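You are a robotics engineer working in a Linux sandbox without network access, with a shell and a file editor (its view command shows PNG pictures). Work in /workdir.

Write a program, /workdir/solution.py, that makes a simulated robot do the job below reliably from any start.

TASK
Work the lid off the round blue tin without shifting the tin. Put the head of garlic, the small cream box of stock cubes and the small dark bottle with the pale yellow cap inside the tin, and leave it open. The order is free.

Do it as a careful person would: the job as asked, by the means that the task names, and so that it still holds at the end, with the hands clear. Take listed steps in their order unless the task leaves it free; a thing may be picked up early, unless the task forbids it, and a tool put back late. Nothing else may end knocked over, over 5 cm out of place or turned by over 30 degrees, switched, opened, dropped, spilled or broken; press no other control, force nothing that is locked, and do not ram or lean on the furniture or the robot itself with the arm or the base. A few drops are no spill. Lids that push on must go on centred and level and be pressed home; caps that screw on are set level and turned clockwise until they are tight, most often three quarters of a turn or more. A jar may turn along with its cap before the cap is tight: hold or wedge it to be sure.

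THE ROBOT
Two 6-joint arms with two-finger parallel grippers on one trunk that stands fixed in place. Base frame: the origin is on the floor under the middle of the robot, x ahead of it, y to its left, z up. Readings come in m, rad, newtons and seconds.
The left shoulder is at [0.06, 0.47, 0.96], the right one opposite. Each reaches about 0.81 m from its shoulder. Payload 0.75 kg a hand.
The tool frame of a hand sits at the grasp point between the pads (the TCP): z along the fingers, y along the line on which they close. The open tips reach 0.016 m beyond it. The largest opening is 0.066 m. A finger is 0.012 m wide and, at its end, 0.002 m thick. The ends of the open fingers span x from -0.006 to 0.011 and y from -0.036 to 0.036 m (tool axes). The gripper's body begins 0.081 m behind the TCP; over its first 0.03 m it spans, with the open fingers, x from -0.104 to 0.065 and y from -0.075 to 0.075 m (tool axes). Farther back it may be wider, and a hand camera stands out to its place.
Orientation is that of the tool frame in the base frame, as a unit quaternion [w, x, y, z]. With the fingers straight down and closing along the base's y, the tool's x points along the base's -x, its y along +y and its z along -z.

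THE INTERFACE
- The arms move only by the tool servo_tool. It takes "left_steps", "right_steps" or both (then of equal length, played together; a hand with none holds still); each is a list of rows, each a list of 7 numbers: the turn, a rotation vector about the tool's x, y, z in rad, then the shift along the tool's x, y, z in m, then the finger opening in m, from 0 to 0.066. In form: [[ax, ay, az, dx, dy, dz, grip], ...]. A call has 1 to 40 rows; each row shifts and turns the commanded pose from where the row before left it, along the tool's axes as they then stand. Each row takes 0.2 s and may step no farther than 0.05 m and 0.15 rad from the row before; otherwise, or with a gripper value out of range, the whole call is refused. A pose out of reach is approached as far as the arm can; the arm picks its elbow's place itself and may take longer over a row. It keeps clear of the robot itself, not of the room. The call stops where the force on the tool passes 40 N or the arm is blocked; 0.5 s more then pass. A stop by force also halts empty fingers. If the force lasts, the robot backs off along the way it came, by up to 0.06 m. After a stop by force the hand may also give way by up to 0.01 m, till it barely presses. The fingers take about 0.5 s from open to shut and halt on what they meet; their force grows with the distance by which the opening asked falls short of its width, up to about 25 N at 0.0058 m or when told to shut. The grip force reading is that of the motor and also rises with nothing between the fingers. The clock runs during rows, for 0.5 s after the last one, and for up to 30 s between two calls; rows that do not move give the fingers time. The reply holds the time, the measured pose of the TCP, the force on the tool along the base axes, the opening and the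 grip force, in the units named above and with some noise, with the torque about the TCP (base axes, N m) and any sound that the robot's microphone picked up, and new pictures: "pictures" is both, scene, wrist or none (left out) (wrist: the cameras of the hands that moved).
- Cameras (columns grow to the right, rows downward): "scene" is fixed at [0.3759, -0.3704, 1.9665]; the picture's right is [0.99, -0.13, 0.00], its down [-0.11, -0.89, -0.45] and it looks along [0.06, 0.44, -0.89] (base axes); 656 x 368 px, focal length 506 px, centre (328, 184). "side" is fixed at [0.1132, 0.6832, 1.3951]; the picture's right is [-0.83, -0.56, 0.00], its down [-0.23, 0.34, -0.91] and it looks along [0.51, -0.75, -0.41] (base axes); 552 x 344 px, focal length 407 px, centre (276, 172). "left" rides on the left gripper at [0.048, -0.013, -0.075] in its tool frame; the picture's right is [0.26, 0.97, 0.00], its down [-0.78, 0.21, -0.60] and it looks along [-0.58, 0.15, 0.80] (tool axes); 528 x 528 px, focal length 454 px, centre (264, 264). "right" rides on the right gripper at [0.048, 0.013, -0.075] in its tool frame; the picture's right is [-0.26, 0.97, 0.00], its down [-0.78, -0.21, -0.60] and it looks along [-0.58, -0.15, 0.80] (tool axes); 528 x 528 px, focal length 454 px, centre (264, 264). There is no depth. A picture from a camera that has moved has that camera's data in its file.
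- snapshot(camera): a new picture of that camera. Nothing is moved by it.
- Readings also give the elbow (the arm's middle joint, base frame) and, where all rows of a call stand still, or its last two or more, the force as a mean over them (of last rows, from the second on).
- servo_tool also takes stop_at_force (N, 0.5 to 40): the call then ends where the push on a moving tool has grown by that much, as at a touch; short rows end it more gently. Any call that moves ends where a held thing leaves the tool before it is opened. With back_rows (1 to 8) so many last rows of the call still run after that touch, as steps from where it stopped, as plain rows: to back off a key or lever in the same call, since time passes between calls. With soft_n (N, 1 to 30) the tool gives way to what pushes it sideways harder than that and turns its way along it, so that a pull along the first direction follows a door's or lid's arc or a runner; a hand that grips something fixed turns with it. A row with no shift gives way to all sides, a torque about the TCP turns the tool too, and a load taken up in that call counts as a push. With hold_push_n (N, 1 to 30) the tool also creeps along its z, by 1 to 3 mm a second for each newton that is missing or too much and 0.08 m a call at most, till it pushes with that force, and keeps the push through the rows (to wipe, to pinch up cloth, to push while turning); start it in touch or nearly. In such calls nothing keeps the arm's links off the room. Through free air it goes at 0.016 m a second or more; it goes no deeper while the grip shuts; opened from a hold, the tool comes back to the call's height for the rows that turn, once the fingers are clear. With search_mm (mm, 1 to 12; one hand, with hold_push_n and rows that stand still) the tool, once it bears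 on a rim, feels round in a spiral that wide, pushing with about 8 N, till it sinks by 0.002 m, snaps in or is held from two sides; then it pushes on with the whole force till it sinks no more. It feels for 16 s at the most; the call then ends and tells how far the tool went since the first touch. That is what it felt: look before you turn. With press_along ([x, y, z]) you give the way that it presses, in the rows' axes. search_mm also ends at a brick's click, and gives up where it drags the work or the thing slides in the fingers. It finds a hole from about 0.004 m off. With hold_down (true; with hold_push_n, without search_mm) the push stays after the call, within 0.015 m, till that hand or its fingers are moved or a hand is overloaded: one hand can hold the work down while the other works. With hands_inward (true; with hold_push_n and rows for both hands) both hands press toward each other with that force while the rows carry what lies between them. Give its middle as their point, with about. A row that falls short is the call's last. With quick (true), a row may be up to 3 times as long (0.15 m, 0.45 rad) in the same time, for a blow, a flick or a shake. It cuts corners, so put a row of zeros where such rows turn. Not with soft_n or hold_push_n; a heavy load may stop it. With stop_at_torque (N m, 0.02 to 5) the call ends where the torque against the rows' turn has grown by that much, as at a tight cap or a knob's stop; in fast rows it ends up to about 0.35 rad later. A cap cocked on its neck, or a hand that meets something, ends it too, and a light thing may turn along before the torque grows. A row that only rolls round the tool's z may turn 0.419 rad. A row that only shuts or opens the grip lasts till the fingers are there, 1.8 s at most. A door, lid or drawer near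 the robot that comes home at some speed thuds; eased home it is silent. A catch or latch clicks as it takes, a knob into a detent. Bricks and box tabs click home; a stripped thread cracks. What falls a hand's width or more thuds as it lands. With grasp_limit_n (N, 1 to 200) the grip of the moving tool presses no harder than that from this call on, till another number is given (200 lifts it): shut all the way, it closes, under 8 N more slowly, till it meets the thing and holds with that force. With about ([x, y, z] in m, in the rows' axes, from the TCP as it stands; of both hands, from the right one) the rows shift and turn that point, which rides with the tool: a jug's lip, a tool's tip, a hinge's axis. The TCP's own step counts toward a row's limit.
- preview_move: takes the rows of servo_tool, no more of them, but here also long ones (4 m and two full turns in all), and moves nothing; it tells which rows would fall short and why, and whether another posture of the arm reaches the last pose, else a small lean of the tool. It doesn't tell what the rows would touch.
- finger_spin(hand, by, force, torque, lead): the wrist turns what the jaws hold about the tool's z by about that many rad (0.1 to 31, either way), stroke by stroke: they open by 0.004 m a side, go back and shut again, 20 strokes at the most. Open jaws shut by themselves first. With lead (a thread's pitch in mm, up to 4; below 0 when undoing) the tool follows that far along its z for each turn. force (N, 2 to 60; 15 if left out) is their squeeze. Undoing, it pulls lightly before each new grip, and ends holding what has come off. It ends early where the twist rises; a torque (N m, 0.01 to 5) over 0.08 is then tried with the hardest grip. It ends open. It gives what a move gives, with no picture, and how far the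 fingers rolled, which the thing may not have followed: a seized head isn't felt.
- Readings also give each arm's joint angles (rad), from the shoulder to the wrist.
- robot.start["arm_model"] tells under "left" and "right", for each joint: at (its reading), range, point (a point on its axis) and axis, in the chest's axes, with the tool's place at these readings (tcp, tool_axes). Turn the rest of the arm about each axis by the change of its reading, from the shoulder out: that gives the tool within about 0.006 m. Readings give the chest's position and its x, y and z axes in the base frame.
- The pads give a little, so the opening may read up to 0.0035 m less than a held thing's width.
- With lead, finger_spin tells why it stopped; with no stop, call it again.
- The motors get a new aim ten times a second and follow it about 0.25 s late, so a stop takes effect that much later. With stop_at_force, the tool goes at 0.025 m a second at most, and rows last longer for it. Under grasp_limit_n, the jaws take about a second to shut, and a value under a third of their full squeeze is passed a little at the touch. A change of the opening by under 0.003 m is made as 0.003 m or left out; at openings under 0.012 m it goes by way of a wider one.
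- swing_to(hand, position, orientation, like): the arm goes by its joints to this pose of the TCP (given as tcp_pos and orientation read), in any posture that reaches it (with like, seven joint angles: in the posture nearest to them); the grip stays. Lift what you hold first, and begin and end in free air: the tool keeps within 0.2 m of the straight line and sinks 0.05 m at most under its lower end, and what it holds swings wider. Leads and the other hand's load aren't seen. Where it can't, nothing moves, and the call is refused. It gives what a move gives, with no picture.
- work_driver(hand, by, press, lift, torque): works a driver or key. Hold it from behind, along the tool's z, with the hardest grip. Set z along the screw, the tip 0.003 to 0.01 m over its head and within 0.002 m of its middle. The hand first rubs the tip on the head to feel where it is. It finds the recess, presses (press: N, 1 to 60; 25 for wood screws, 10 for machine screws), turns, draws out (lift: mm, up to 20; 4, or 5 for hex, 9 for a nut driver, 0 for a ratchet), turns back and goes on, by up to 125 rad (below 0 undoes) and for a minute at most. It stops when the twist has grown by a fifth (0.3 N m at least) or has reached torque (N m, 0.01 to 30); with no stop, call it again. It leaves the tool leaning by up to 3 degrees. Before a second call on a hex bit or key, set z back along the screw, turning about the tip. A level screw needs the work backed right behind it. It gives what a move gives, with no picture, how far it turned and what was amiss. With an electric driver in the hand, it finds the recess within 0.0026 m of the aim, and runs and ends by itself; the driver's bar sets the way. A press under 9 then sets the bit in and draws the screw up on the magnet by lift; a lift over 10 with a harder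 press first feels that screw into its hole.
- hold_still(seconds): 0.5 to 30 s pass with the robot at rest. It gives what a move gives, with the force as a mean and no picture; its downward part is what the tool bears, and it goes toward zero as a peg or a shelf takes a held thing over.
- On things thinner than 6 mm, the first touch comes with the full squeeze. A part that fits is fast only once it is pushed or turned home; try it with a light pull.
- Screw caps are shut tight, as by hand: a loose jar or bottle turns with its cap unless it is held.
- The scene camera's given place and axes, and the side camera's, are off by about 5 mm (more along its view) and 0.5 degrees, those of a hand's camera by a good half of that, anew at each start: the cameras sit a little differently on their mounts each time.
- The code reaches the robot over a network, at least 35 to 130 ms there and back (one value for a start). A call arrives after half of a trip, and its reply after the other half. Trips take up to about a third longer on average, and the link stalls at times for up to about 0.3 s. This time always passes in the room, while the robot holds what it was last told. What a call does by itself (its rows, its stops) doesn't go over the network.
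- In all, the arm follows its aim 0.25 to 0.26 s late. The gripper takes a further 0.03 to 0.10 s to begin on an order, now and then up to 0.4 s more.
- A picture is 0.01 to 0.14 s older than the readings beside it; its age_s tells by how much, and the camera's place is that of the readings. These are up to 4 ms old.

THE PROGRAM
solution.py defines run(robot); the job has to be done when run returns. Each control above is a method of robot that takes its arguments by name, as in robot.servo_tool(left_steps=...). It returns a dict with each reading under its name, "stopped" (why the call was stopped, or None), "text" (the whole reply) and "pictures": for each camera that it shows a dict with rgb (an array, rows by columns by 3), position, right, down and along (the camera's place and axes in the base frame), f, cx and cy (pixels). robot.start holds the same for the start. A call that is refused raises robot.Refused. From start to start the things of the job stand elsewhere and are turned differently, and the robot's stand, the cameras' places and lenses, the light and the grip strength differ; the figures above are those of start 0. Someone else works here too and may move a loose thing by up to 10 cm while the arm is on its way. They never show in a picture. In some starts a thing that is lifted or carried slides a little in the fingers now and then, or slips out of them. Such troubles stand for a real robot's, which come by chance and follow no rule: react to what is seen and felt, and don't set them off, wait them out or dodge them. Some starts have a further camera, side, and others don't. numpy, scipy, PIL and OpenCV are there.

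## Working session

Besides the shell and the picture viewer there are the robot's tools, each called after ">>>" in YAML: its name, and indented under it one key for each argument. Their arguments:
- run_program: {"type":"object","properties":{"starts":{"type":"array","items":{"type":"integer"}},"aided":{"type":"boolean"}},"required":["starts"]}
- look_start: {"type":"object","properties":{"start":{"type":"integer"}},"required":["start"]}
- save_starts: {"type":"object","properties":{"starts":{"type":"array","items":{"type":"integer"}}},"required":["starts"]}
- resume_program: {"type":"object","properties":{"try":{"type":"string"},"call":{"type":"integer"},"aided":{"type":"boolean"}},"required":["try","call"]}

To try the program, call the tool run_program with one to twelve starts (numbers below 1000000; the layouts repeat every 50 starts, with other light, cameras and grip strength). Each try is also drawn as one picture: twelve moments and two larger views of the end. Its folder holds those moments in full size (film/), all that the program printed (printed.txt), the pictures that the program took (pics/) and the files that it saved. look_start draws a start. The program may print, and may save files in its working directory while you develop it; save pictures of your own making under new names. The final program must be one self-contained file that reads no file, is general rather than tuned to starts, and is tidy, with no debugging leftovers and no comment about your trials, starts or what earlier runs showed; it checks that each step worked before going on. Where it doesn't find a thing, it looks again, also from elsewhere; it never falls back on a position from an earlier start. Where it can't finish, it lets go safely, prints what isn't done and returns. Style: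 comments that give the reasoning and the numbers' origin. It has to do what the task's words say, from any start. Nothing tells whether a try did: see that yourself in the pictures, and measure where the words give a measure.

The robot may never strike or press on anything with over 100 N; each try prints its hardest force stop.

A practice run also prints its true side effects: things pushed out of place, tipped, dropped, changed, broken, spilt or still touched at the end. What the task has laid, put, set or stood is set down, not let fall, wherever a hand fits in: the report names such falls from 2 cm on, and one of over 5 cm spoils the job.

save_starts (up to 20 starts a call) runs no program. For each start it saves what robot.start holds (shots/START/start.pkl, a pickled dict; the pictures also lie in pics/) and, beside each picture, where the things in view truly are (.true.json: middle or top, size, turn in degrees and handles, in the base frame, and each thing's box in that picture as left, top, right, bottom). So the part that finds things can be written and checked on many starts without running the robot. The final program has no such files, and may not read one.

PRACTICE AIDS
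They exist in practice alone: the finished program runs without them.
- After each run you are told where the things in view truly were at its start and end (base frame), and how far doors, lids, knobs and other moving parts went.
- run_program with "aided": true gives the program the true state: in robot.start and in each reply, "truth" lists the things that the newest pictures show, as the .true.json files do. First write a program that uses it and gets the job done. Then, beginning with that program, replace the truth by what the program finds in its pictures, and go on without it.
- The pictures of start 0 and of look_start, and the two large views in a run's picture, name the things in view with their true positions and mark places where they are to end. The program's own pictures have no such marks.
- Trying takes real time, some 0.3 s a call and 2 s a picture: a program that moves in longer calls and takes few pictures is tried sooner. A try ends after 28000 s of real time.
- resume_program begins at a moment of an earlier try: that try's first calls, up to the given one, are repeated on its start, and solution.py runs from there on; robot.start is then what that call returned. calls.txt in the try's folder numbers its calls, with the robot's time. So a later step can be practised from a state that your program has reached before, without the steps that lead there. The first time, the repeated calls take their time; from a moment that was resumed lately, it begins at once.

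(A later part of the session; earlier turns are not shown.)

```bash
cd /workdir && cat src/e_job.py
```

```text
# ---------------------------------------------------------------------------------- the moves

# Heights of the TCP that clear the tin and the things, and also the tallest jar (1.16).
TRAVEL, OVERVIEW = 1.09, 1.19


def viewpoint(arm, point, distance, tilt=0.1, aside=0.0, lowest=1.06):
    """A pose from which the hand's camera sees the point in the part of its picture that the
    fingers leave free. It is tilted more, or turned less aside, only as far as it takes to be
    in reach and in front of the trunk."""
    reach, side = Reach(arm), np.sign(SHOULDER[arm.side][1])
    part, tilt = grid(np.linspace(1, 0, 4), np.arange(tilt, 0.9, 0.03))
    axes = tool_axes(reach.heading(point) + part * aside, tilt)
    eye, ray = axes @ [0.048, -0.013 * side, -0.075], axes @ [-0.41, 0.105 * side, 0.906]
    distance = np.maximum(distance, (point[2] - eye[:, 2] - lowest) / ray[:, 2])
    pos = point - eye - distance[:, None] * ray
    cost = tilt - part + 10 * np.maximum(0.2 - pos[:, 0], 0)
    k = np.argmin(np.where(reach.covers(pos, axes), cost, 10 - tilt + part))
    return reach.pull_in(pos[k], axes[k])


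def travel(arm, pose):
    """Go to the pose; unless it is close by, go up first and cross at a safe height."""
    here, reach = arm.pose(), Reach(arm, STRETCHES[1][0])
    ends = [here, pose] if apart(here[0], pose[0]) > 0.02 else []
    way = [reach.pull_in(at_height(pos, TRAVEL), axes) for pos, axes in ends if pos[2] < TRAVEL]
    arm.follow(way + [pose], 0.04)


def look_at(arm, point, distance, **options):
    travel(arm, viewpoint(arm, point, distance, **options))
    return arm.look()


def parking(arm):
    """Short of the counter and out to the side, where the scene camera looks past the arm."""
    pos = np.array([0.27, 0.52 * np.sign(SHOULDER[arm.side][1]), 1.17])
    return pos, tool_axes(Reach(arm).heading(pos), 0.15)


def park(arm):
    if apart(arm.pose()[0], parking(arm)[0]) > 0.04:
        travel(arm, parking(arm))
    if arm.opening != OPEN:
        arm.grip(OPEN)


def retreat(arm, way):
    """Back up along a way that was followed down."""
    height = arm.pose()[0][2]
    arm.follow([pose for pose in way[::-1] if pose[0][2] > height + 0.005], 0.015)


def set_down(arm, way, beyond=0.003):
    """Follow a way down till something touches or the hand is about so far beyond its end, and
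    say how far above the end it has stopped.

    Forces drown in the joints' friction, but the arm is soft: at the touch the hand simply
    stays behind its command. So the last 4 cm go in steps of 4 mm. Friction alone can swallow
    up to 8 mm, so the earlier the hand stalls, the more steps it takes to believe it.
    """
    end, axes = way[-1]
    high = [pose for pose in way if pose[0][2] > end[2] + 0.035]
    for pose in high:
        arm.follow([pose], 0.015)
        if arm.pose()[0][2] > pose[0][2] + 0.014:
            return arm.pose()[0][2] - end[2]
    height, stalls = arm.settle(high)[2] + high[-1][0][2] - end[2], 0
    low = way[len(high) - 1:] + [(end - (beyond + 0.008) * UP, axes)]
    for pose in (pose for a, b in zip(low, low[1:]) for pose in between(a, b, 0.0042, 1.0)):
        if pose[0][2] - end[2] < height - 0.002:
            arm.creep(pose)
            before, height = height, arm.pose()[0][2] - end[2]
            stalls = stalls + 1 if before - height < 0.0018 else 0
            if height < 0.002 - beyond or stalls > (height > 0.003) + int(height > 0.012):
                break
    return height


def let_go(arm, opening, way):
    """Take the push off first, or the hand would sink as the fingers open."""
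    arm.follow([arm.pose()])
    arm.grip(opening)
    retreat(arm, way)


def straight_down(arm, pose):
    reach = Reach(arm, STRETCHES[-1][0])
    return [reach.pull_in(pose[0] + rise * UP, pose[1]) for rise in (0.07, 0.04, 0.02)] + [pose]


def put_back(arm):
    """Return a load to where it was taken, crossing at the height that it was lifted to."""
    (way, opening), (pos, axes) = arm.way_back, arm.pose()
    if np.linalg.norm(pos - way[-1][0]) < 0.04:
        arm.follow(way[-1:], 0.005)
    else:
        arm.follow([Reach(arm, STRETCHES[1][0]).pull_in(at_height(pos, way[0][0][2]), axes)])
        set_down(arm, way)
    let_go(arm, opening, way)


# ------------------------------------------------------------------------------------ the job

class Job:
    def __init__(self, robot):
        self.robot = robot
        self.left, self.right = self.arms = Arm(robot, "left"), Arm(robot, "right")
        self.tin = None         # the middle of its rim, once the arms are calibrated on it
        self.open = False
        self.lid = None         # the middle of its top, once it lies on the counter
        self.guesses = {}       # for each thing outside the tin, where the scene camera sees it
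        self.inside = {}        # the things in the tin
        self.refuted = []       # guesses that a hand's camera or fingers did not bear out
        self.missed = []        # places where the closest look did not show the thing
        self.shunned = []       # places where the way down with a load was blocked
        self.fallen = set()     # things that left the fingers over the tin
        self.failures = Counter()

    def other(self, arm):
        return self.left if arm is self.right else self.right

    def missing(self):
        return [name for name in KINDS if name not in self.inside]

    def shapes(self, name):
        """A thing is also looked for on its side once something has gone wrong with it."""
        return KINDS[name] if self.failures[name] else KINDS[name][:1]

    def scene(self):
        return View(self.robot.snapshot(camera="scene")["pictures"]["scene"])

    def overlook(self):
        """A scene picture with the arms out of the way."""
        for arm in self.arms:
            park(arm)
        return self.scene()

    def sweep(self):
        """Pictures of the counter from high up, for what the scene camera does not show."""
        for arm, places in ((self.left, (0.38, 0.18, 0.0)), (self.right, (-0.3, -0.1))):
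            park(self.other(arm))
            for y in places:
                point = np.array([0.52, y, COUNTER])
                yield look_at(arm, point, 0.42, lowest=OVERVIEW)

    def guess(self, view):
        for name in self.missing():
            found = find(view, self.shapes(name), self.tin, 0.5, least=0.4)
            self.guesses[name] = self.likeliest(found)

    def likeliest(self, found):
        def doubt(thing):
            return 0.3 * sum(apart(thing.pos, place) < 0.025 for place in self.refuted)
        beside = [thing for thing in found if apart(thing.pos, self.tin) > TIN_RADIUS + 0.008]
        return sorted(beside, key=lambda thing: doubt(thing) - thing.score)

    def solids(self, but=None):
        """What stands about, leaving out the sightings of the thing that is to be moved."""
        things = [found[0] for found in self.guesses.values() if found and found[0].score > 0.55]
        solids = [thing.solid() for thing in things + list(self.inside.values())
                  if but is None or apart(thing.pos, but.pos) > 0.035]
        if self.lid is not None:
            solids.append(Solid(self.lid, LID_RADIUS, self.lid[2] + 0.02))
        return solids

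    # ---- finding the tin

    def locate_lid(self, z):
        centre = find_lid(self.overlook(), z)
        if centre is None:
            found = (find_lid(view, z) for view in self.sweep())
            centre = next((centre for centre in found if centre is not None), None)
        if centre is None:
            raise Trouble("the blue lid is nowhere to be seen")
        return centre

    def get_ready(self):
        """Find the tin, and calibrate both arms on its lid from three sides."""
        centre = self.locate_lid(LID_TOP)
        for arm in self.arms[::-1]:
            sides = (0.26, 0.3, 0.45), (0.26, 0.3, -0.45), (0.27, 0.0, 0.0)
            views = [look_at(arm, centre, distance, tilt=tilt, aside=aside, lowest=TRAVEL)
                     for distance, tilt, aside in sides]
            arm.eye_error = find_eye_error(views)
            for view in views:
                arm.place(view)
                view.hide_fingers(arm.width)
            if not calibrate(arm, views, centre):
                raise Trouble(f"the {arm.side} hand's pictures of the lid do not agree")
            park(arm)
        if apart(self.locate_lid(LID_TOP), centre) > 0.015:
            raise Trouble("the tin was moved while the arms were calibrated on it")
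        self.tin = centre

    # ---- the lid

    def spot_for_lid(self):
        """A bare place left of the tin, no nearer to the counter's edge and far from things."""
        scene = self.overlook()
        self.guess(scene)
        close = look_at(self.left, at_height(self.tin + [0.02, 0.45, 0], COUNTER), 0.42)
        dx, dy = grid(np.arange(-0.02, 0.061, 0.02), np.arange(0.24, 0.541, 0.02))
        spots = at_height(self.tin, COUNTER) + np.c_[dx, dy, 0 * dx]
        disc = spots[:, None] + rings([(r, 0.0) for r in (0.03, 0.06, 0.09, 0.115)], 24)
        clear = (bare(scene, disc) | bare(close, disc)).mean(axis=1)
        gap = room(spots, self.solids() + [Solid(self.tin, TIN_RADIUS, RIM)]) - LID_RADIUS
        cost = 20 * (1 - clear) + tightness(gap - 0.02) + 5 * ramp(gap, 0.12, 0.0) + dy - dx
        cost += sum(10 * ramp(apart(spots, place), 0.1, 0.0) for place in self.shunned)
        return spots[np.argmin(cost)]

    def take_knob(self, lid):
        """Shut the left hand on the knob, with the fingers as upright as the reach allows."""
        arm, reach = self.left, Reach(self.left)
        # The lid's outline gives the place to 3 mm, which beats a flat view along its line.
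        knob = Knob(lid + KNOB_HEIGHT * UP, error=np.eye(2) * 0.003 ** 2)
        axes = tool_axes(reach.heading(lid), np.arange(0.2, 1.01, 0.02))
        fine = reach.covers(knob.pos - axes @ Knob.hold + 0.035 * UP, axes)
        axes = axes[np.argmax(np.r_[fine[:-1], True])]
        above = knob.pos - axes @ (Knob.hold + [-0.005, 0, 0.043]) + 0.01 * UP, axes
        travel(arm, above)
        seen = search(arm.look(), Knob, knob.pos, 0.03, floor=lid[2], count=1)
        if not seen or seen[0].score < 0.35 or apart(seen[0].pos, knob.pos) > 0.02:
            raise Trouble("the knob is not where the lid was seen")
        knob.merge(seen[0])
        # The knob is so low that the tips have to rest on the lid for a safe hold. 8 mm of push
        # make sure of that despite friction; straight down, they cannot shift the tin.
        pos = knob.pos - axes @ Knob.hold
        way = straight_down(arm, (pos, axes))
        arm.follow(way[:2], 0.015)
        arm.settle(way[:2])
        arm.follow([way[2], (pos - 0.008 * UP, axes)], 0.003)
        if arm.pose()[0][2] > pos[2] + 0.007:
            retreat(arm, way)
            raise Trouble("the fingers do not get down to the knob")
        arm.way_back = way, Knob.release
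        arm.grip(0.0, grasp_limit_n=Knob.squeeze)
        if abs(arm.width - Knob.width) > 0.006:
            let_go(arm, OPEN, way)
            raise Trouble("the fingers did not shut on the knob")
        return arm.pose()

    def loose(self):
        """The lid pops as it leaves its seat, and snaps if it goes back into it."""
        return self.left.heard.rfind("pop") > self.left.heard.rfind("snap")

    def work_loose(self, pose):
        """Pull slowly and straight up, so that the tin stays put. If the lid does not come
        free, go back down and rock it a little before the next pull."""
        arm = self.left
        for rock in (0.0, 0.04, 0.07):
            for angle in (rock, -rock, 0.0) if rock else ():
                arm.follow([(pose[0] + 0.004 * UP, pose[1] @ about(0, angle))])
            arm.follow([(pose[0] + 0.03 * UP, pose[1])], 0.003)
            if self.loose():
                return
            arm.follow([pose], 0.003)
        raise Trouble("the lid does not come off")

    def carry_lid(self, lid, grasp, spot):
        """The way from over the tin down to the spot. The lid has to stay level, so the hand
        keeps its tilt; it turns along with the arm only as far as its wrist stays bent."""
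        reach = Reach(self.left, STRETCHES[1][0])
        # The lid's skirt passes 3.5 cm over the bottle, the tallest of the things.
        top = reach.pull_in(grasp[0] + 0.075 * UP, grasp[1])
        for part in np.linspace(1, 0, 6):
            turned = about(2, part * (reach.heading(spot) - reach.heading(lid)))
            pos, axes = spot + LID_SKIRT * UP + turned @ (grasp[0] - lid), turned @ grasp[1]
            way = [top, (at_height(pos, top[0][2]), axes)] + straight_down(self.left, (pos, axes))
            if all(reach.covers(*pose) for pose in way):
                break
        return way

    def open_tin(self):
        arm, lid = self.left, self.tin
        if self.failures["lid"]:
            # The lid may have come down anywhere, and the tin may have been moved.
            loose = self.loose()
            if loose and blueness(self.overlook(), self.tin) < 0.1:
                self.open = True
                self.lid = self.locate_lid(COUNTER + LID_SKIRT)
                return
            lid = self.locate_lid(LID_TOP)
            fit = fit_lid(look_at(arm, lid, 0.3), lid, rise=0.03 * loose, tip=0.3 * loose)
            lid = fit.pos if fit.quality > 0.4 else lid
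            self.tin = self.tin if loose else lid
        spot = self.spot_for_lid()
        grasp = self.take_knob(lid)
        way = self.carry_lid(lid, grasp, spot)
        try:
            self.work_loose(grasp)
            arm.follow(way[:1], 0.02)
            if not arm.holds():
                raise Trouble("the knob slipped out of the fingers")
        except Trouble:
            if not arm.holds():
                let_go(arm, OPEN, way[:1])
            raise
        arm.follow(way[1:2])
        # The draining board's rim and a slide in the fingers make it touch up to 2.5 cm early.
        if set_down(arm, way[2:]) > 0.025:
            self.shunned.append(spot)
            raise Trouble("something lies where it was to be laid")
        let_go(arm, Knob.release, way[2:])
        self.open, self.lid = True, spot + LID_SKIRT * UP

    # ---- the things

    def check_tin(self, view):
        """Make sure that the tin is open, and follow it if it has been moved."""
        if blueness(view, self.tin) > 0.6:
            self.open, self.lid = False, None
            raise Trouble("the lid still covers the tin")
        centre = find_tin(view, self.tin)
        if centre is not None and apart(centre, self.tin) > 0.008:
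            for thing in self.inside.values():
                thing.pos += centre - self.tin
            self.tin = centre

    def confirm(self, arm, name, guess):
        """The thing as two pictures from the hand agree on it, or None.

        The first is taken from above the jars, since the scene camera can mistake their caps
        for things, and from the side away from the tin, which gives the second a different
        line of sight: a likeness at another height, as on a jar's label, shifts between the two.
        A clear sighting up to 12 cm off is the thing, moved by someone.
        """
        def sightings(view):
            return [seen for seen in find(view, self.shapes(name), place, 0.12, least=0.45)
                    if (seen.score > 0.7 or apart(seen.pos, place) < 0.03)
                    and apart(seen.pos, self.tin) > TIN_RADIUS]

        def merit(seen):
            return seen.score + 0.1 * (type(seen) is type(guess))

        park(self.other(arm))
        reach, place = Reach(arm), guess.pos
        for _ in range(2):
            away = np.sign(reach.heading(self.tin) - reach.heading(place))
            firsts = sightings(look_at(arm, place, 0.36, aside=0.45 * away, lowest=OVERVIEW))
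            if not firsts:
                return None
            place = max(firsts, key=merit).pos
            seconds = sightings(look_at(arm, place, 0.27))
            pairs = [(a, b) for a in firsts for b in seconds if a.misfit(b) < 1.8]
            if pairs:
                thing, second = max(pairs, key=lambda pair: merit(pair[0]) + pair[1].score)
                thing.merge(second)
                return thing
            place = seconds[0].pos if seconds else place
        return None

    def planner(self, thing):
        return Planner(thing, self.tin, self.solids(but=thing), self.shunned)

    def locate(self, name, guesses):
        """The first of the guesses that proves right, with the plan for picking it up."""
        for guess in guesses[:3]:
            rough = self.planner(guess).whole_move(self.arms)
            arm = rough.arm if rough else self.left if guess.pos[1] > 0 else self.right
            thing = self.confirm(arm, name, guess)
            if thing is None and guess.score > 0.65:
                # A jar may hide it from this hand.
                arm = self.other(arm)
                thing = self.confirm(arm, name, guess)
            if thing is None:
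                self.refuted.append(guess.pos)
                continue
            planner = self.planner(thing)
            pick = planner.whole_move([arm]) or planner.whole_move([self.other(arm)])
            if pick is None:
                raise Trouble(f"there is no safe way to bring the {name} from where it is")
            if pick.arm is not arm:
                park(arm)
            return thing, pick
        return None

    def look_inside(self, name, first, expected=None):
        """The thing as it lies in the tin, or None. The near wall hides part of the floor from
        either hand, so the other one looks too if need be."""
        others = [thing for other, thing in self.inside.items() if other != name]
        for arm in sorted(self.arms, key=lambda arm: arm is not first):
            park(self.other(arm))
            view = look_at(arm, at_height(self.tin, 0.96), 0.30, lowest=TRAVEL)
            shapes = [type(expected)] if expected else self.shapes(name)
            for seen in find(view, shapes, self.tin, 0.075, least=0.35, floor=TIN_FLOOR):
                if ((seen.score > 0.55 or expected and apart(seen.pos, expected.pos) < 0.025)
                        and all(apart(seen.pos, thing.pos) > 0.03 for thing in others)):
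                    return seen
        return None

    def look_closely(self, name, thing, arm):
        """Make sure that the thing is still there, and refine its place."""
        seen = search(arm.look(), type(thing), thing.pos, 0.02, count=1)
        if seen and seen[0].score > 0.3 and thing.misfit(seen[0]) < 2.5:
            thing.merge(seen[0])
        elif all(apart(thing.pos, place) > 0.012 for place in self.missed):
            # If it is found here again, it had not been moved but is hard to see from close by.
            self.missed.append(thing.pos)
            raise Trouble(f"the {name} is no longer where it was seen")

    def pick_up(self, name, thing, pick):
        arm, planned = pick.arm, thing.pos.copy()
        travel(arm, pick.poses[0])
        arm.allow_for(pick.poses[0])
        # A lying bottle is seen end on from here, and shows too little.
        if type(thing) is not LyingBottle:
            self.look_closely(name, thing, arm)
        pick.poses, pick.lift = ([(pos + thing.pos - planned, axes) for pos, axes in poses]
                                 for poses in (pick.poses, pick.lift))
        arm.grip(pick.opening)
        try:
            arm.follow(pick.poses[1:], 0.012)
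            if arm.settle(pick.poses)[2] > 0.007:
                raise Trouble(f"the fingers do not get down to the {name}")
            arm.way_back = pick.lift[:0:-1] + [arm.pose()], pick.opening
            arm.grip(0.0, grasp_limit_n=thing.squeeze)
            if abs(arm.width - thing.width) > 0.007:
                self.refuted.append(planned)
                raise Trouble(f"the fingers shut to {arm.width * 1000:.0f} mm, not on the {name}")
        except Trouble:
            let_go(arm, pick.opening, pick.poses)
            raise
        return arm.pose()

    def put_in(self, name, thing, pick, grasp):
        """Carry the thing over and set it down in the tin."""
        arm, way = pick.arm, []
        try:
            put = self.planner(thing).put(arm, grasp, limit=2 * HOPELESS)
            if put is None:
                raise Trouble(f"there is no room for the {name} in the tin")
            arm.follow(pick.lift, 0.02)
            arm.follow(put.poses[:1])
            if not arm.holds():
                raise Trouble(f"the {name} slipped out of the fingers")
            arm.allow_for(put.poses[0])
            way = put.poses
            # What has slid in the fingers touches up to 3 cm early; higher up it is in the way.
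            # But a lying bottle that has found no room beside the box (5 cm) may rest on it.
            on_top = type(thing) is LyingBottle and self.failures[name] > 1
            height = set_down(arm, way, 0.0 if put.hover else 0.003)
            if height > (0.053 - put.hover if on_top else 0.03):
                self.shunned.append(put.end.pos)
                raise Trouble(f"the way down into the tin is blocked for the {name}")
        except Trouble:
            if not arm.holds():
                if apart(arm.pose()[0], self.tin) < TIN_RADIUS + 0.05:
                    self.fallen.add(name)
                arm.grip(thing.release)
            retreat(arm, way)
            raise
        let_go(arm, thing.release, way)
        return put.end

    def bring(self, name):
        view = self.overlook()
        self.check_tin(view)
        self.guess(view)
        found = self.locate(name, self.guesses[name])
        if found is None and name in self.fallen and (seen := self.look_inside(name, self.left)):
            del self.guesses[name]
            self.inside[name] = seen
            return
        if found is None:
            seen = [thing for view in self.sweep()
                    for thing in find(view, self.shapes(name), self.tin, 0.5, least=0.5)]
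            found = self.locate(name, self.likeliest(seen))
        if found is None:
            raise Trouble("it is nowhere to be seen")
        thing, pick = found
        end = self.put_in(name, thing, pick, self.pick_up(name, thing, pick))
        del self.guesses[name]
        self.inside[name] = end
        pick.arm.grip(OPEN)
        seen = self.look_inside(name, pick.arm, end)
        if seen:
            self.inside[name] = seen
        else:
            print(f"The {name} was set down in the tin, but the pictures do not show it clearly.")

    # ---- the whole

    def next_step(self):
        """What is to be dealt with next; a thing that keeps failing lets the others go first."""
        if self.tin is None:
            return "tin", self.get_ready
        if not self.open:
            return "lid", self.open_tin
        name = min(self.missing(), key=lambda name: self.failures[name] // 3, default=None)
        return name, lambda: self.bring(name)

    def unfold(self):
        """Bring both arms into the posture that all further moves keep."""
        for arm in self.arms:
            try:
                arm.swing(*parking(arm))
            except self.robot.Refused:
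                travel(arm, parking(arm))

    def attempt(self, name, step):
        """Try a step, after putting back what a failed one has left in a hand."""
        try:
            for arm in self.arms:
                if arm.holds():
                    put_back(arm)
            step()
        except (Trouble, self.robot.Refused) as trouble:
            self.failures[name] += 1
            print(f"Trouble with the {name}: {trouble}.")
            return False
        return True

    def do(self):
        self.attempt("arms", self.unfold)
        while True:
            name, step = self.next_step()
            if name is None or self.failures[name] >= 6:
                break
            self.attempt(name, step)
        for _ in range(3):
            if self.attempt("arms", self.overlook):
                break
        undone = ["the lid is lost" if self.open else "the tin is not open"] * (self.lid is None)
        undone += [f"the {name} is not in the tin" for name in self.missing()]
        print("Not done: " + ", ".join(undone) + "." if undone else "Done.")


def run(robot):
    Job(robot).do()
```

```bash
cd /workdir && cat src/c_vision.py src/c_things.py
```

```text
# ------------------------------------------------------------------------------ the pictures

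# The outline of an open finger's end in tool axes, and the wider part behind it.
FINGER = np.array([[0.0168, 0.0572, -0.030], [0.0088, 0.0333, 0.016],
                   [-0.0014, 0.0333, 0.016], [-0.0175, 0.0377, -0.030]])
FINGER_ROOT = np.array([[0.026, 0.060, -0.050], [0.026, 0.039, -0.050],
                        [-0.030, 0.039, -0.058], [-0.030, 0.060, -0.058]])


def blur(image, sigma):
    return cv2.GaussianBlur(image, (0, 0), sigma)


class View:
    """A picture with its camera. Colours are kept as logarithms, so that shade only changes
    the light and a colour cast only adds a constant to the two tints."""

    def __init__(self, picture):
        self.rgb = picture["rgb"]
        self.eye = np.array(picture["position"], float)
        self.axes = np.array([picture["right"], picture["down"], picture["along"]], float)
        self.f = picture["f"]
        self.centre = np.array([picture["cx"], picture["cy"]]) - 0.5
        self.smooth = blur(self.rgb.astype(np.float32), 0.8)
        logs = np.log(self.smooth + 6)
        self.red = logs[..., 0] - logs[..., 1]
        self.yellow = logs[..., 1] - logs[..., 2]
        self.warm = self.red + self.yellow
        # Light is counted from that of the beige counter, which fills much of any picture.
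        beige = logs[..., 0][(self.warm > 0.1) & (self.warm < 0.5)]
        usual = float(np.percentile(beige if beige.size > 1000 else logs, 70))
        self.light = logs[..., 0] - usual
        self.white = logs[..., 2] - np.abs(self.yellow) - usual
        self.free = np.ones(self.light.shape, np.float32)

    def project(self, points):
        local = (np.asarray(points) - self.eye) @ self.axes.T
        return self.centre + self.f * local[..., :2] / np.maximum(local[..., 2:], 1e-3)

    def ray(self, pixels):
        d = (np.asarray(pixels, float) - self.centre) / self.f
        d = d @ self.axes[:2] + self.axes[2]
        return d / np.linalg.norm(d, axis=-1, keepdims=True)

    def on_level(self, pixels, z):
        d = self.ray(pixels)
        return self.eye + d * (z - self.eye[2]) / np.minimum(d[..., 2:], -1e-3)

    def sample(self, image, pixels):
        """Values of an image at the pixels; zero outside the picture."""
        flat = np.asarray(pixels, np.float32).reshape(-1, 2)
        rows = np.pad(flat, ((0, -len(flat) % 1024), (0, 0))).reshape(-1, 1024, 2)
        values = cv2.remap(image, rows, None, cv2.INTER_LINEAR).ravel()
        return values[:len(flat)].reshape(pixels.shape[:-1])

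    def at(self, image, points):
        """Values of an image at points in space; NaN where they are out of sight."""
        pixels = self.project(points)
        return np.where(self.sample(self.free, pixels) > 0.99, self.sample(image, pixels), np.nan)

    def halo(self, centres, radius, count=12):
        """A ring round each centre, square to the line of sight: the outline of a ball."""
        sight = centres - self.eye
        across = np.cross(sight, self.axes[0])
        across /= np.linalg.norm(across, axis=-1, keepdims=True)
        other = np.cross(sight, across) / np.linalg.norm(sight, axis=-1, keepdims=True)
        a = np.arange(count)[:, None] * 2 * np.pi / count
        ring = np.cos(a) * across[:, None] + np.sin(a) * other[:, None]
        return centres[:, None] + radius * ring

    def error(self, point):
        """The covariance of a place found at a known height. Across the view it is good to a
        hundredth of the distance; along it, 5 mm in height count the more the flatter it is."""
        line = point - self.eye
        ahead = line[:2] / (np.linalg.norm(line[:2]) + 1e-9)
        across = 0.01 * np.linalg.norm(line)
        along = across + 0.005 * np.linalg.norm(line[:2]) / abs(line[2])
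        return np.eye(2) * across ** 2 + np.outer(ahead, ahead) * (along ** 2 - across ** 2)

    def hide(self, points, margin=2):
        hull = cv2.convexHull(np.clip(self.project(points), -4000, 4000).astype(np.int32))
        cv2.fillConvexPoly(self.free, hull, 0)
        cv2.polylines(self.free, [hull], True, 0, 2 * margin + 1)

    def hide_fingers(self, width):
        self.free[:] = 1
        finger = np.vstack([FINGER, FINGER_ROOT]) + [0, (width - OPEN) / 2, 0]
        for side in (1, -1):
            self.hide(self.hand[0] + (finger * [1, side, 1]) @ self.hand[1].T)


def share(values, low, high):
    """How far the values have come from low to high, on average. Hidden ones count as 0.3."""
    return np.nan_to_num(ramp(values, low, high), nan=0.3).mean(axis=-1)


def rings(profile, n=48):
    """Points on a body of revolution, from its (radius, height) pairs."""
    a = np.arange(n) * 2 * np.pi / n
    return np.vstack([np.c_[r * np.cos(a), r * np.sin(a), np.full(n, z)] for r, z in profile])


def along_line(view, pos, axes, corners, spacing=4.0):
    """Evenly spread points on a line of the body, with their outward normals in the picture."""
    px = view.project(pos + corners @ axes.T)
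    length = np.r_[0, np.cumsum(np.linalg.norm(np.diff(px, axis=0), axis=1))]
    count = int(np.clip(length[-1] / spacing, 24, 240))
    at = (np.arange(count) + 0.5) * length[-1] / count
    k = np.clip(np.searchsorted(length, at) - 1, 0, len(px) - 2)
    part = ((at - length[k]) / (length[k + 1] - length[k] + 1e-9))[:, None]
    d = px[k + 1] - px[k]
    d /= np.linalg.norm(d, axis=1, keepdims=True) + 1e-9
    return corners[k] + part * (corners[k + 1] - corners[k]), np.c_[d[:, 1], -d[:, 0]]


def silhouette(body):
    """The outline of a convex body, as a function of the view and the body's pose."""
    def outline(view, pos, axes):
        px = view.project(pos + body @ axes.T).astype(np.float32)
        hull = cv2.convexHull(px, returnPoints=False).ravel()
        return along_line(view, pos, axes, body[np.r_[hull, hull[0]]])
    return outline


def finger_outline(view, pos, axes):
    parts = [along_line(view, pos, axes, line, 3) for line in (FINGER[::-1], FINGER * [1, -1, 1])]
    return np.vstack([p[0] for p in parts]), np.vstack([p[1] for p in parts])


def find_edges(view, feature, px, normals, reach):
    """Along each normal: how far off the steepest fall of the feature lies, and how deep it is."""
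    side = int(np.clip(reach / 3, 2, 5))
    steps = np.arange(-reach - side, reach + side + 1)
    lines = px[:, None] + steps[None, :, None] * normals[:, None]
    kernel = np.r_[np.arange(1, side + 1), 0, -np.arange(side, 0, -1)].astype(np.float32)
    kernel /= kernel[:side].sum()
    free = cv2.erode(view.sample(view.free, lines), np.ones((1, len(kernel))))[:, side:-side] > 0.99
    fall = cv2.filter2D(view.sample(feature, lines), -1, kernel[None])[:, side:-side] * free
    best = np.argmax(fall * (1 - 0.3 * (steps[side:-side] / reach) ** 2), axis=1)
    i, k = np.arange(len(px)), np.clip(best, 1, 2 * reach - 1)
    a, b, c = fall[i, k - 1], fall[i, k], fall[i, k + 1]
    fine = np.clip(0.5 * (a - c) / np.minimum(a - 2 * b + c, -1e-6), -1, 1)
    return k + fine - reach, fall[i, best], free[:, reach]


class Fit:
    """Moves an outline onto the edges of a feature image that is high inside the thing.

    spread says how far the pose may be off (three shifts, three turns); the search narrows
    through reaches (pixels); a fall of the feature by step counts as a full edge.
    """

    def __init__(self, view, feature, outline, pos, axes, spread, reaches, step=0.3):
        spread, x = np.asarray(spread, float), np.zeros(6)

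        def pose(x):
            return pos + x[:3] * spread[:3], turn(x[3:] * spread[3:]) @ axes

        def pixels(x):
            p, r = pose(x)
            return view.project(p + points @ r.T)

        def across(x):
            return (pixels(x) * normals).sum(axis=1)

        for reach in reaches:
            points, normals = outline(view, *pose(x))
            off, fall, seen = find_edges(view, feature, pixels(x), normals, reach)
            edges = pixels(x) + off[:, None] * normals
            goal, trust = across(x) + off, ramp(fall, 0.3 * step, step)
            for scale in np.geomspace(reach, max(1.0, reach / 6), 5):
                now = across(x)
                slope = np.stack([(across(x + 1e-3 * e) - now) / 1e-3 for e in np.eye(6)], axis=1)
                weight = trust / (1 + ((goal - now) / scale) ** 2) ** 2 / (2.0 + scale) ** 2
                x = x + np.linalg.solve(slope.T @ (slope * weight[:, None]) + np.eye(6),
                                        slope.T @ (weight * (goal - now)) - x)
        hit = trust * (np.abs(goal - across(x)) < 2.5) * seen
        self.pos, self.axes = pose(x)
        self.quality = hit.sum() / max(seen.sum(), 1)
        self.seen = seen.mean()
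        self.edges = edges[hit > 0.2]


LID_OUTLINE = silhouette(rings([(LID_RADIUS, 0.0)], 96))
TIN_OUTLINE = silhouette(rings([(TIN_RADIUS, 0.0), (TIN_RADIUS, COUNTER - RIM)], 96))


def reaches_for(view, centre, distance):
    """Search widths in pixels, from what the distance makes at the centre down to a few."""
    first = distance * view.f / np.linalg.norm(centre - view.eye)
    return np.geomspace(np.clip(first, 6, 70), 4, 6).round().astype(int).tolist() + [4]


def fit_lid(view, centre, spread=0.03, rise=0.03, tip=0.06):
    """The edge of the lid's top. The walls get less light and are under half as blue."""
    blue = view.smooth[..., 2] - view.smooth[..., 0]
    top = blue[(view.yellow < -0.35) & (view.free > 0)]
    feature = np.clip(blue / max(np.percentile(top, 70) if top.size else 0, 40), 0.15, 1.0)
    return Fit(view, feature.astype(np.float32), LID_OUTLINE, centre, np.eye(3),
               [spread, spread, rise, tip, tip, 0], reaches_for(view, centre, 1.4 * spread))


def fit_tin(view, centre):
    """The open tin's outline: blue outside and grey inside, it is colder than the counter."""
    return Fit(view, ramp(view.warm, 0.2, -0.1), TIN_OUTLINE, centre, np.eye(3),
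               [0.01, 0.01, 0, 0, 0, 0], reaches_for(view, centre, 0.02))


def find_tin(view, centre):
    """The middle of the open tin's rim: at the centre, else up to 12 cm off; or None."""
    dx, dy = grid(*[np.arange(-0.12, 0.121, 0.02)] * 2)
    for k in np.argsort(np.hypot(dx, dy)):
        fit = fit_tin(view, centre + [dx[k], dy[k], 0.0])
        if fit.quality > 0.75:
            return fit.pos
    return None


def blueness(view, centres):
    """How much of a lid-sized disc round each centre has the lid's deep blue."""
    disc = np.asarray(centres)[..., None, :] + rings([(0.03, 0), (0.06, 0), (0.085, 0)], 12)
    return share(-view.at(view.yellow, disc), 0.25, 0.4)


def find_lid(view, z):
    """The middle of the lid's top, taken to lie at height z; None if it is not in view."""
    x, y = grid(np.arange(0.25, 0.85, 0.01), np.arange(-0.7, 0.8, 0.01))
    centres = np.c_[x, y, np.full(len(x), z)]
    score = blueness(view, centres)
    if score.max() < 0.7:
        return None
    middle = centres[score > score.max() - 0.02].mean(axis=0)
    fit = fit_lid(view, middle, spread=0.02, rise=0.0, tip=0.0)
    return fit.pos if fit.quality > 0.4 else middle


def bare(view, points):
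    """Whether the picture shows plain counter or steel at the points: no deep colour or dark."""
    plain = ((view.light > -1.3) & (np.abs(view.red - 0.04) < 0.16)
             & (np.abs(view.yellow - 0.07) < 0.18))
    return view.at(blur(plain.astype(np.float32), 2), points) > 0.5


def find_eye_error(views):
    """The camera sits up to 3 mm off its given place; the fingertips in its pictures show it."""
    found = []
    for view in views:
        view.free[:] = 1
        dark = 1 - ramp(np.log(view.smooth.max(axis=2) + 6), 4.1, 4.9)
        fit = Fit(view, dark, finger_outline, *view.hand, [0.004] * 3 + [0] * 3, (40, 30, 16, 8, 4))
        if fit.quality > 0.6:
            found.append((fit.pos - view.hand[0]) @ view.hand[1])
    return np.median(found, axis=0) if found else np.zeros(3)


def calibrate(arm, views, centre):
    """Find the joint offsets with which all views show the lid level and at the given centre."""
    sights = []
    for view in views:
        fit = fit_lid(view, centre)
        if fit.quality > 0.45 and fit.seen > 0.4:
            sights.append((view, fit.edges))
    if len(sights) < 3:
        return False
    # Expected sizes: 2 to 3 degrees a joint, and the scene camera's error for the centre.
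    spread = np.array([0.02, 0.015, 0.015, 0.045, 0.03, 0.045, 0.012, 0.012, 0.004])

    def misses(x):
        arm.offset, arm.shift = np.split(x * spread, [6])
        parts = [x]
        for view, edges in sights:
            arm.place(view)
            out = view.on_level(edges, centre[2]) - centre
            out /= np.linalg.norm(out, axis=1, keepdims=True)
            rim = centre + LID_RADIUS * out
            tangent = view.project(rim + 0.001 * np.cross(UP, out)) - view.project(rim)
            normal = tangent[:, ::-1] * [1, -1] / np.linalg.norm(tangent, axis=1, keepdims=True)
            # The points of one outline err together: a view counts as six of one pixel each.
            off = ((edges - view.project(rim)) * normal).sum(axis=1)
            parts.append(off * np.sqrt(6 / len(edges)))
        return np.concatenate(parts)

    best = least_squares(misses, np.r_[arm.offset, arm.shift] / spread).x
    # The last call of misses() also leaves the arm with the best values.
    pixels_off = np.sqrt(np.sum(misses(best)[9:] ** 2) / (6 * len(sights)))
    return pixels_off < 4.0


# -------------------------------------------------------------------------------- the things

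def placed(points, pos, heading):
    """Where points of a body lie, for each of an array of places and headings."""
    return pos[:, None] + np.asarray(points) @ np.swapaxes(about(2, heading), 1, 2)


def coloured(view, points, yellow, red, leeway):
    """Whether the points are well lit and have these tints, give or take a camera's cast."""
    off = np.abs(view.at(view.yellow, points) - yellow) + np.abs(view.at(view.red, points) - red)
    return share(off, leeway + 0.15, leeway) * share(view.at(view.light, points), -1.1, -0.7)


def on_counter(view, ring):
    """1 where most of the ring is beige counter, down to 0.5 where none of it is."""
    beige = np.minimum(view.at(view.warm, ring), 0.2 * view.at(view.light, ring) + 0.25)
    return 0.5 + 0.5 * ramp(share(beige, 0.02, 0.1), 0.2, 0.7)


def pale_cap(view, centres):
    """Whether there is a blob of the cap's size that is a lighter yellow than all round it."""
    inner, outer = view.halo(centres, 0.0075), view.halo(centres, 0.015)
    paleness = view.light + 1.5 * np.minimum(view.yellow, 0.4) - 2 * np.abs(view.red - 0.07)
    return (share(view.at(paleness, inner) - view.at(paleness, outer), 0.05, 0.3)
            * coloured(view, inner, 0.25, 0.07, 0.33))


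class Thing:
    """A thing in one of the ways that it can rest: how it looks, and how it is taken.

    match() scores places from 0 to 1 by comparing the picture just inside and just outside the
    outline that the thing would have there. grasps() lists poses of the hand with their costs.
    Its colours are those of the pictures, in the logarithms of View.
    """

    period = 0.0                        # the turn after which it looks the same; 0 if round
    doubt = 0.0                         # taken off the score of a way to rest that is unusual
    depths = ((0.0, 0.0),)              # how much deeper the fingers may go, each with its cost
    tips, tip_cost = (0.0,), 0.0        # how far it may be tipped when set down (rad)
    asides = np.arange(-0.4, 0.41, 0.2)  # how far the hand may be turned in the tin (rad)
    hovers = (0.0,)                     # how far short of the floor, where the hand won't fit
    slot_cost, crowding = 15.0, 10.0    # costs a metre: off its slot, and toward the jars

    def __init__(self, pos, heading=0.0, score=0.0, error=None):
        self.pos, self.heading, self.score = np.array(pos, float), heading, score
        self.error = error      # the covariance of its place as seen from above

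    def misfit(self, seen):
        """How many standard deviations a sighting is off; endless for another shape or turn."""
        twist = (seen.heading - self.heading) % self.period if self.period else 0.0
        if type(seen) is not type(self) or min(twist, self.period - twist) > 0.2:
            return np.inf
        off = (seen.pos - self.pos)[:2]
        return np.sqrt(off @ np.linalg.solve(self.error + seen.error, off))

    def merge(self, seen):
        """Take a sighting in, each with the weight that its error gives it."""
        gain = self.error @ np.linalg.inv(self.error + seen.error)
        self.pos[:2] += gain @ (seen.pos - self.pos)[:2]
        self.heading, self.error = seen.heading, self.error - gain @ self.error

    def solid(self):
        return Solid(self.pos, self.radius, self.pos[2] + self.height)

    def held(self, pos, axes):
        """Its middle and its hull in the axes of a hand that shuts on it; the jaws centre it."""
        middle = ((self.pos - pos) @ axes) * [1, 0, 1]
        return middle, middle + self.hull @ about(2, self.heading).T @ axes

    def resting(self, axes):
        """The best axes to set it down with, for a hand that took it with these."""
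        return axes


class Knob(Thing):
    """The lid's chrome knob. The lid's top is what it stands on."""

    height, width, squeeze, release = KNOB_HEIGHT, 0.020, 200, 0.05
    hold = np.array([0.002, 0.0, 0.004])    # its place between the pads, in tool axes

    @classmethod
    def match(cls, view, pos, heading, inside):
        """A spot that is less blue than the lid all round it."""
        inner, outer = (view.halo(pos + 0.002 * UP, radius) for radius in (0.006, 0.014))
        return share(view.at(view.yellow, inner) - view.at(view.yellow, outer), 0.1, 0.35)


class Garlic(Thing):
    height, radius, width, squeeze, release = 0.023, 0.025, 0.046, 14, 0.057
    hull = rings([(0.01, -0.023), (0.02, -0.016), (0.024, -0.004), (0.02, 0.009),
                  (0.004, 0.023)], 10)
    openings, depths = ((OPEN, 0.0),), ((0.004, 0.0), (0.0, 1.0))
    slot, tilts = np.radians(240), np.r_[0.2:0.95:0.1, 0.97, 1.03]
    tips, tip_cost = np.arange(0.1, -0.66, -0.05), 1.0
    hovers = 0.0, 0.005, 0.01, 0.015, 0.025, 0.035

    @classmethod
    def match(cls, view, pos, heading, inside):
        """A plain pinkish ball: less yellow than the counter, redder and lighter than the tin."""
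        core, inner, outer = (view.halo(pos, r) for r in (0.008, 0.0175, 0.028))

        def fall(image, a=inner, b=outer):
            return view.at(image, a) - view.at(image, b)

        if inside:
            edge = 0.5 * fall(view.red) + 0.2 * np.clip(fall(view.light), -0.3, 0.3)
        else:
            edge = 0.25 * np.clip(fall(view.light), 0.0, 0.2) - fall(view.yellow)
        uneven = np.abs(fall(view.warm, core, inner)) + 0.12 * np.abs(fall(view.light, core, inner))
        score = share(edge, 0.015, 0.07) * share(uneven, 0.13, 0.055)
        score *= coloured(view, core, 0.02, 0.05, 0.15)
        return score if inside else score * on_counter(view, view.halo(pos, 0.042))

    def grasps(self, reach, tilt, depth):
        """Round its widest part, from any side."""
        aside, roll = grid(np.arange(-0.9, 0.91, 0.15), np.arange(-1.2, 1.21, 0.4))
        axes = tool_axes(reach.heading(self.pos) + aside, tilt, roll)
        pos = self.pos - 0.002 * UP - axes @ [0.002, 0, 0.009 - depth]
        return pos, axes, 0.5 * aside ** 2 + roll ** 2


class Bar(Thing):
    """A thing that is longer than it is wide, and is taken across from above."""

    tilts, sways = np.arange(0.0, 0.85, 0.1), np.arange(-0.4, 0.41, 0.05)
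    tips, tip_cost = (0.0, -0.07, 0.07, -0.14, 0.14), 7.0
    hovers = 0.0, 0.005, 0.01, 0.015, 0.025

    def __init_subclass__(cls):
        cls.half = np.array(cls.half)
        cls.width, cls.height = 2 * cls.half[1], cls.half[2]
        if "hull" not in vars(cls):
            cls.hull = np.array(grid([-1, -0.5, 0, 0.5, 1], [-1, 1], [-1, 0, 1])).T * cls.half
        # The jaws open less, at a cost, where a finger has to get in beside the tin.
        cls.openings = [(min(cls.width + spare, OPEN), cost)
                        for spare, cost in ((0.028, 0.0), (0.018, 1.0), (0.012, 3.0))]
        cls.release = min(cls.width + 0.012, OPEN)

    def solid(self):
        return Solid(self.pos, 0.0, self.pos[2] + self.height, self.half[:2], self.heading)

    def grasps(self, reach, tilt, depth):
        flip, sway, ahead = grid([0, np.pi], self.sways, [0, 0.008, -0.008, 0.016])
        heading = self.heading + flip
        axes = about(2, heading) @ about(0, sway) @ tool_axes(0.0, tilt)
        point = (self.pos + about(2, self.heading) @ self.handle() - depth * UP
                 + ahead[:, None] * about(2, heading)[..., 0])
        aside = 1 - np.cos(heading - reach.heading(self.pos))
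        return point - axes @ [0.002, 0, 0.007], axes, 8 * np.abs(sway) + aside + 20 * np.abs(ahead)


class Box(Bar):
    half, period = (0.035, 0.015, 0.025), np.pi
    squeeze, depths = 12, ((0.008, 0.0), (0.0, 1.5))
    slot, slot_cost = np.radians(115), 40.0

    def handle(self):
        return (self.height - 0.008) * UP

    @classmethod
    def match(cls, view, pos, heading, inside):
        """The top face: a white oblong, with letters along its middle. All four sides have to
        show, and no white may lie farther out, or part of a larger face would pass for it."""
        steps = np.linspace(-0.8, 0.8, 4)
        edge = np.array([[x, y, 1] for y in (-1, 1) for x in steps]
                        + [[x, y, 1] for x in (-1, 1) for y in steps])
        inner, *outer = (placed(edge * cls.half + out * np.trunc(edge) * [1, 1, 0], pos, heading)
                         for out in (-0.0035, 0.0035, 0.009, 0.016))
        fall = view.at(view.white, inner) - np.fmax.reduce(view.at(view.white, np.array(outer)))
        sides = share(fall.reshape(-1, 4, 4), 0.02, 0.2)
        middle = placed([[x, 0, 1] * cls.half for x in np.linspace(-0.6, 0.6, 12)], pos, heading)
        letters = share(np.abs(np.diff(view.at(view.white, middle))), 0.02, 0.1)
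        score = 0.7 * sides.mean(axis=1) + 0.3 * sides.min(axis=1)
        score *= (0.7 + 0.3 * ramp(letters, 0.05, 0.4)) * coloured(view, inner, 0.06, 0.05, 0.2)
        return score if inside else score * on_counter(view, outer[-1])


class FlatBox(Box):
    half, doubt = (0.035, 0.025, 0.015), 0.03
    depths = ((0.002, 0.0),)


class TallBox(Box):
    half, doubt = (0.025, 0.015, 0.035), 0.08


class Bottle(Thing):
    """Upright it is taken by its cap, which stays above the tin's rim when it is set down."""

    height, radius, width, squeeze, release = 0.055, 0.019, 0.021, 200, 0.042
    hull = rings([(0.019, z) for z in np.linspace(-0.055, 0.02, 5)]
                 + [(0.0105, 0.038), (0.0105, 0.055)], 10)
    openings = ((0.048, 0.0),)
    slot, tilts, crowding = 0.0, np.arange(0.3, 1.4, 0.05), 60.0
    tips, tip_cost = (0.0, -0.05, 0.05), 23.0

    @classmethod
    def match(cls, view, pos, heading, inside):
        """A pale yellow cap over dark contents; close by and aslant also the label's edges."""
        cap, contents = pos + 0.049 * UP, pos + 0.018 * UP
        pale, dark, around = (view.at(view.light, view.halo(*ring))
                              for ring in ((cap, 0.0075), (contents, 0.013), (contents, 0.025)))
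        score = pale_cap(view, cap) * ramp(share(pale - dark, 0.3, 0.7), 0.1, 0.6)
        score *= 0.4 + 0.6 * ramp(share(around - dark, 0.1, 0.5), 0.1, 0.6)

        toward = view.eye - pos
        facing = np.arctan2(toward[:, 1], toward[:, 0])

        def band(z):
            arc = [0.019 * level(a) + z * UP for a in np.linspace(-0.8, 0.8, 7)]
            return view.at(view.light, placed(arc, pos, facing))

        label = share(band(0.006) - band(0.014), 0.1, 0.6)
        if not inside:
            label = (label + share(band(-0.032) - band(-0.042), 0.1, 0.6)) / 2
        shown = ramp(apart(view.eye, pos) / np.abs(toward[:, 2]), 0.25, 0.6) * (toward[:, 2] < 0.5)
        return score * (1 - 0.5 * shown * ramp(label, 0.7, 0.1))

    def grasps(self, reach, tilt, depth):
        aside = np.arange(-0.8, 0.81, 0.1)
        axes = tool_axes(reach.heading(self.pos) + aside, tilt)
        return self.pos + 0.046 * UP - axes @ [0.002, 0, 0.002], axes, 0.5 * aside ** 2


class LyingBottle(Bar):
    """The bottle after a fall. It is taken round its label and laid into the tin."""

    half, hull = (0.055, 0.019, 0.019), Bottle.hull @ about(1, np.pi / 2).T
    period, doubt = 2 * np.pi, 0.15
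    squeeze, slot, slot_cost = 200, 0.0, 5.0
    tilts, sways = np.arange(0.0, 1.15, 0.1), np.arange(-0.9, 0.91, 0.05)
    tips, tip_cost, hovers = np.arange(0.3, -0.76, -0.15), 4.0, (0.0, 0.008, 0.015, 0.025)
    asides = np.arange(-1.2, 1.21, 0.2)

    def handle(self):
        return np.array([-0.012, 0.0, 0.002])

    def grasps(self, reach, tilt, depth):
        """Far off and across the reach, it takes a hand that leans well to the side. That stops
        where its lower fingertip meets the counter, and is no use short of the bottle's axis."""
        pos, axes, cost = super().grasps(reach, tilt, depth)
        lowest = carried(hand_points(self.width + 0.006), pos, axes)[..., 2].min(axis=1)
        short = np.maximum(COUNTER - lowest, 0) / -axes[:, 2, 2]
        cost = cost + 300 * short + HOPELESS * (short > 0.01)
        return pos - short[:, None] * axes[..., 2], axes, cost

    def resting(self, axes):
        """It is round, so the hand may turn about its axis till the jaws are level."""
        sway = np.arctan(axes[2, 1] / (axes[:, 1] @ level(self.heading + np.pi / 2)))
        return turn(-sway * level(self.heading)) @ axes

    @classmethod
    def match(cls, view, pos, heading, inside):
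        """From foot to cap: dark, light label, dark, and the pale yellow cap. The stripes have
        to run right across the side that faces the camera, and the dark foot to end there."""
        axis = about(2, heading)[..., 0]
        side = np.cross(axis, view.eye - pos)
        side /= np.linalg.norm(side, axis=1, keepdims=True)
        front = np.cross(side, axis)

        def light(x, radius=0.019, angles=(-0.85, -0.3, 0.3, 0.85)):
            out = np.cos(angles)[:, None] * front[:, None] + np.sin(angles)[:, None] * side[:, None]
            return view.at(view.light, (pos + x * axis)[:, None] + radius * out)

        # The contents lie 2 mm inside the glass; the label's upper end has some dark print.
        foot, band = light(-0.048, 0.017), light(0.016, 0.017)
        stripes = light(-0.031) - foot, np.fmax(light(0.005), light(-0.002)) - band
        lines = share(np.stack(stripes, axis=-1), 0.15, 0.6)
        beside = share(light(-0.048, 0.026, (-1.6, -1.5, 1.5, 1.6)) - foot, 0.15, 0.6)
        score = 0.6 * lines.mean(axis=1) + 0.25 * lines.min(axis=1) + 0.15 * beside
        score *= ramp(pale_cap(view, pos + 0.048 * axis), 0.1, 0.7)
        ring = placed(rings([(1.0, 0.0)], 14) * [0.075, 0.04, 0.0], pos, heading)
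        return score if inside else score * on_counter(view, ring)


# The box needs the most room and goes first. The bottle stands above the rim and goes last.
KINDS = {"box of stock cubes": (Box, FlatBox, TallBox),
         "head of garlic": (Garlic,),
         "small bottle": (Bottle, LyingBottle)}


def search(view, shape, around, radius, floor=COUNTER, count=4):
    """The places within radius that look most like the shape, best first."""
    inside = floor == TIN_FLOOR
    steps = np.arange(-radius, radius + 1e-6, 0.005 if radius > 0.02 else 0.003)
    dx, dy = grid(steps, steps)
    pos = at_height(around, floor + shape.height) + np.c_[dx, dy, 0 * dx]
    # Only what lies before the robot and within 0.8 m of a shoulder can be fetched.
    near = np.minimum(*(apart(pos, shoulder) for shoulder in SHOULDER.values())) < 0.8
    pos = pos[(np.hypot(dx, dy) <= radius) & (pos[:, 0] > 0.22) & near]
    if not len(pos):
        return []
    headings = np.radians(np.arange(0, max(round(np.degrees(shape.period)), 1), 15))
    scores = np.array([shape.match(view, pos, np.full(len(pos), heading), inside)
                       for heading in headings])
    left, found = scores.max(axis=0), []
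    fine = np.arange(-0.006, 0.0061, 0.0015)
    dx, dy, twist = grid(fine, fine, np.arange(-0.2, 0.21, 0.05) if shape.period else [0.0])
    while len(found) < count and left.max() > 0.15:
        k = np.argmax(left)
        middle, heading = pos[k], headings[np.argmax(scores[:, k])]
        left[apart(pos, middle) < 0.03] = 0
        # The score is flat within a few millimetres of the true place: take that flat's middle.
        for _ in range(2):
            trial = middle + np.c_[dx, dy, 0 * dx]
            score = shape.match(view, trial, heading + twist, inside)
            weight = np.exp((score - score.max()) / 0.04)
            middle = np.average(trial, axis=0, weights=weight)
            heading += np.average(twist, weights=weight)
        found.append(shape(middle, heading, score.max() - shape.doubt, view.error(middle)))
    return sorted(found, key=lambda thing: -thing.score)


def find(view, shapes, around, radius, least, floor=COUNTER):
    """Sightings of any of the shapes that score at least so much, best first."""
    found = [thing for shape in shapes for thing in search(view, shape, around, radius, floor)]
    return sorted((thing for thing in found if thing.score >= least), key=lambda t: -t.score)
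```

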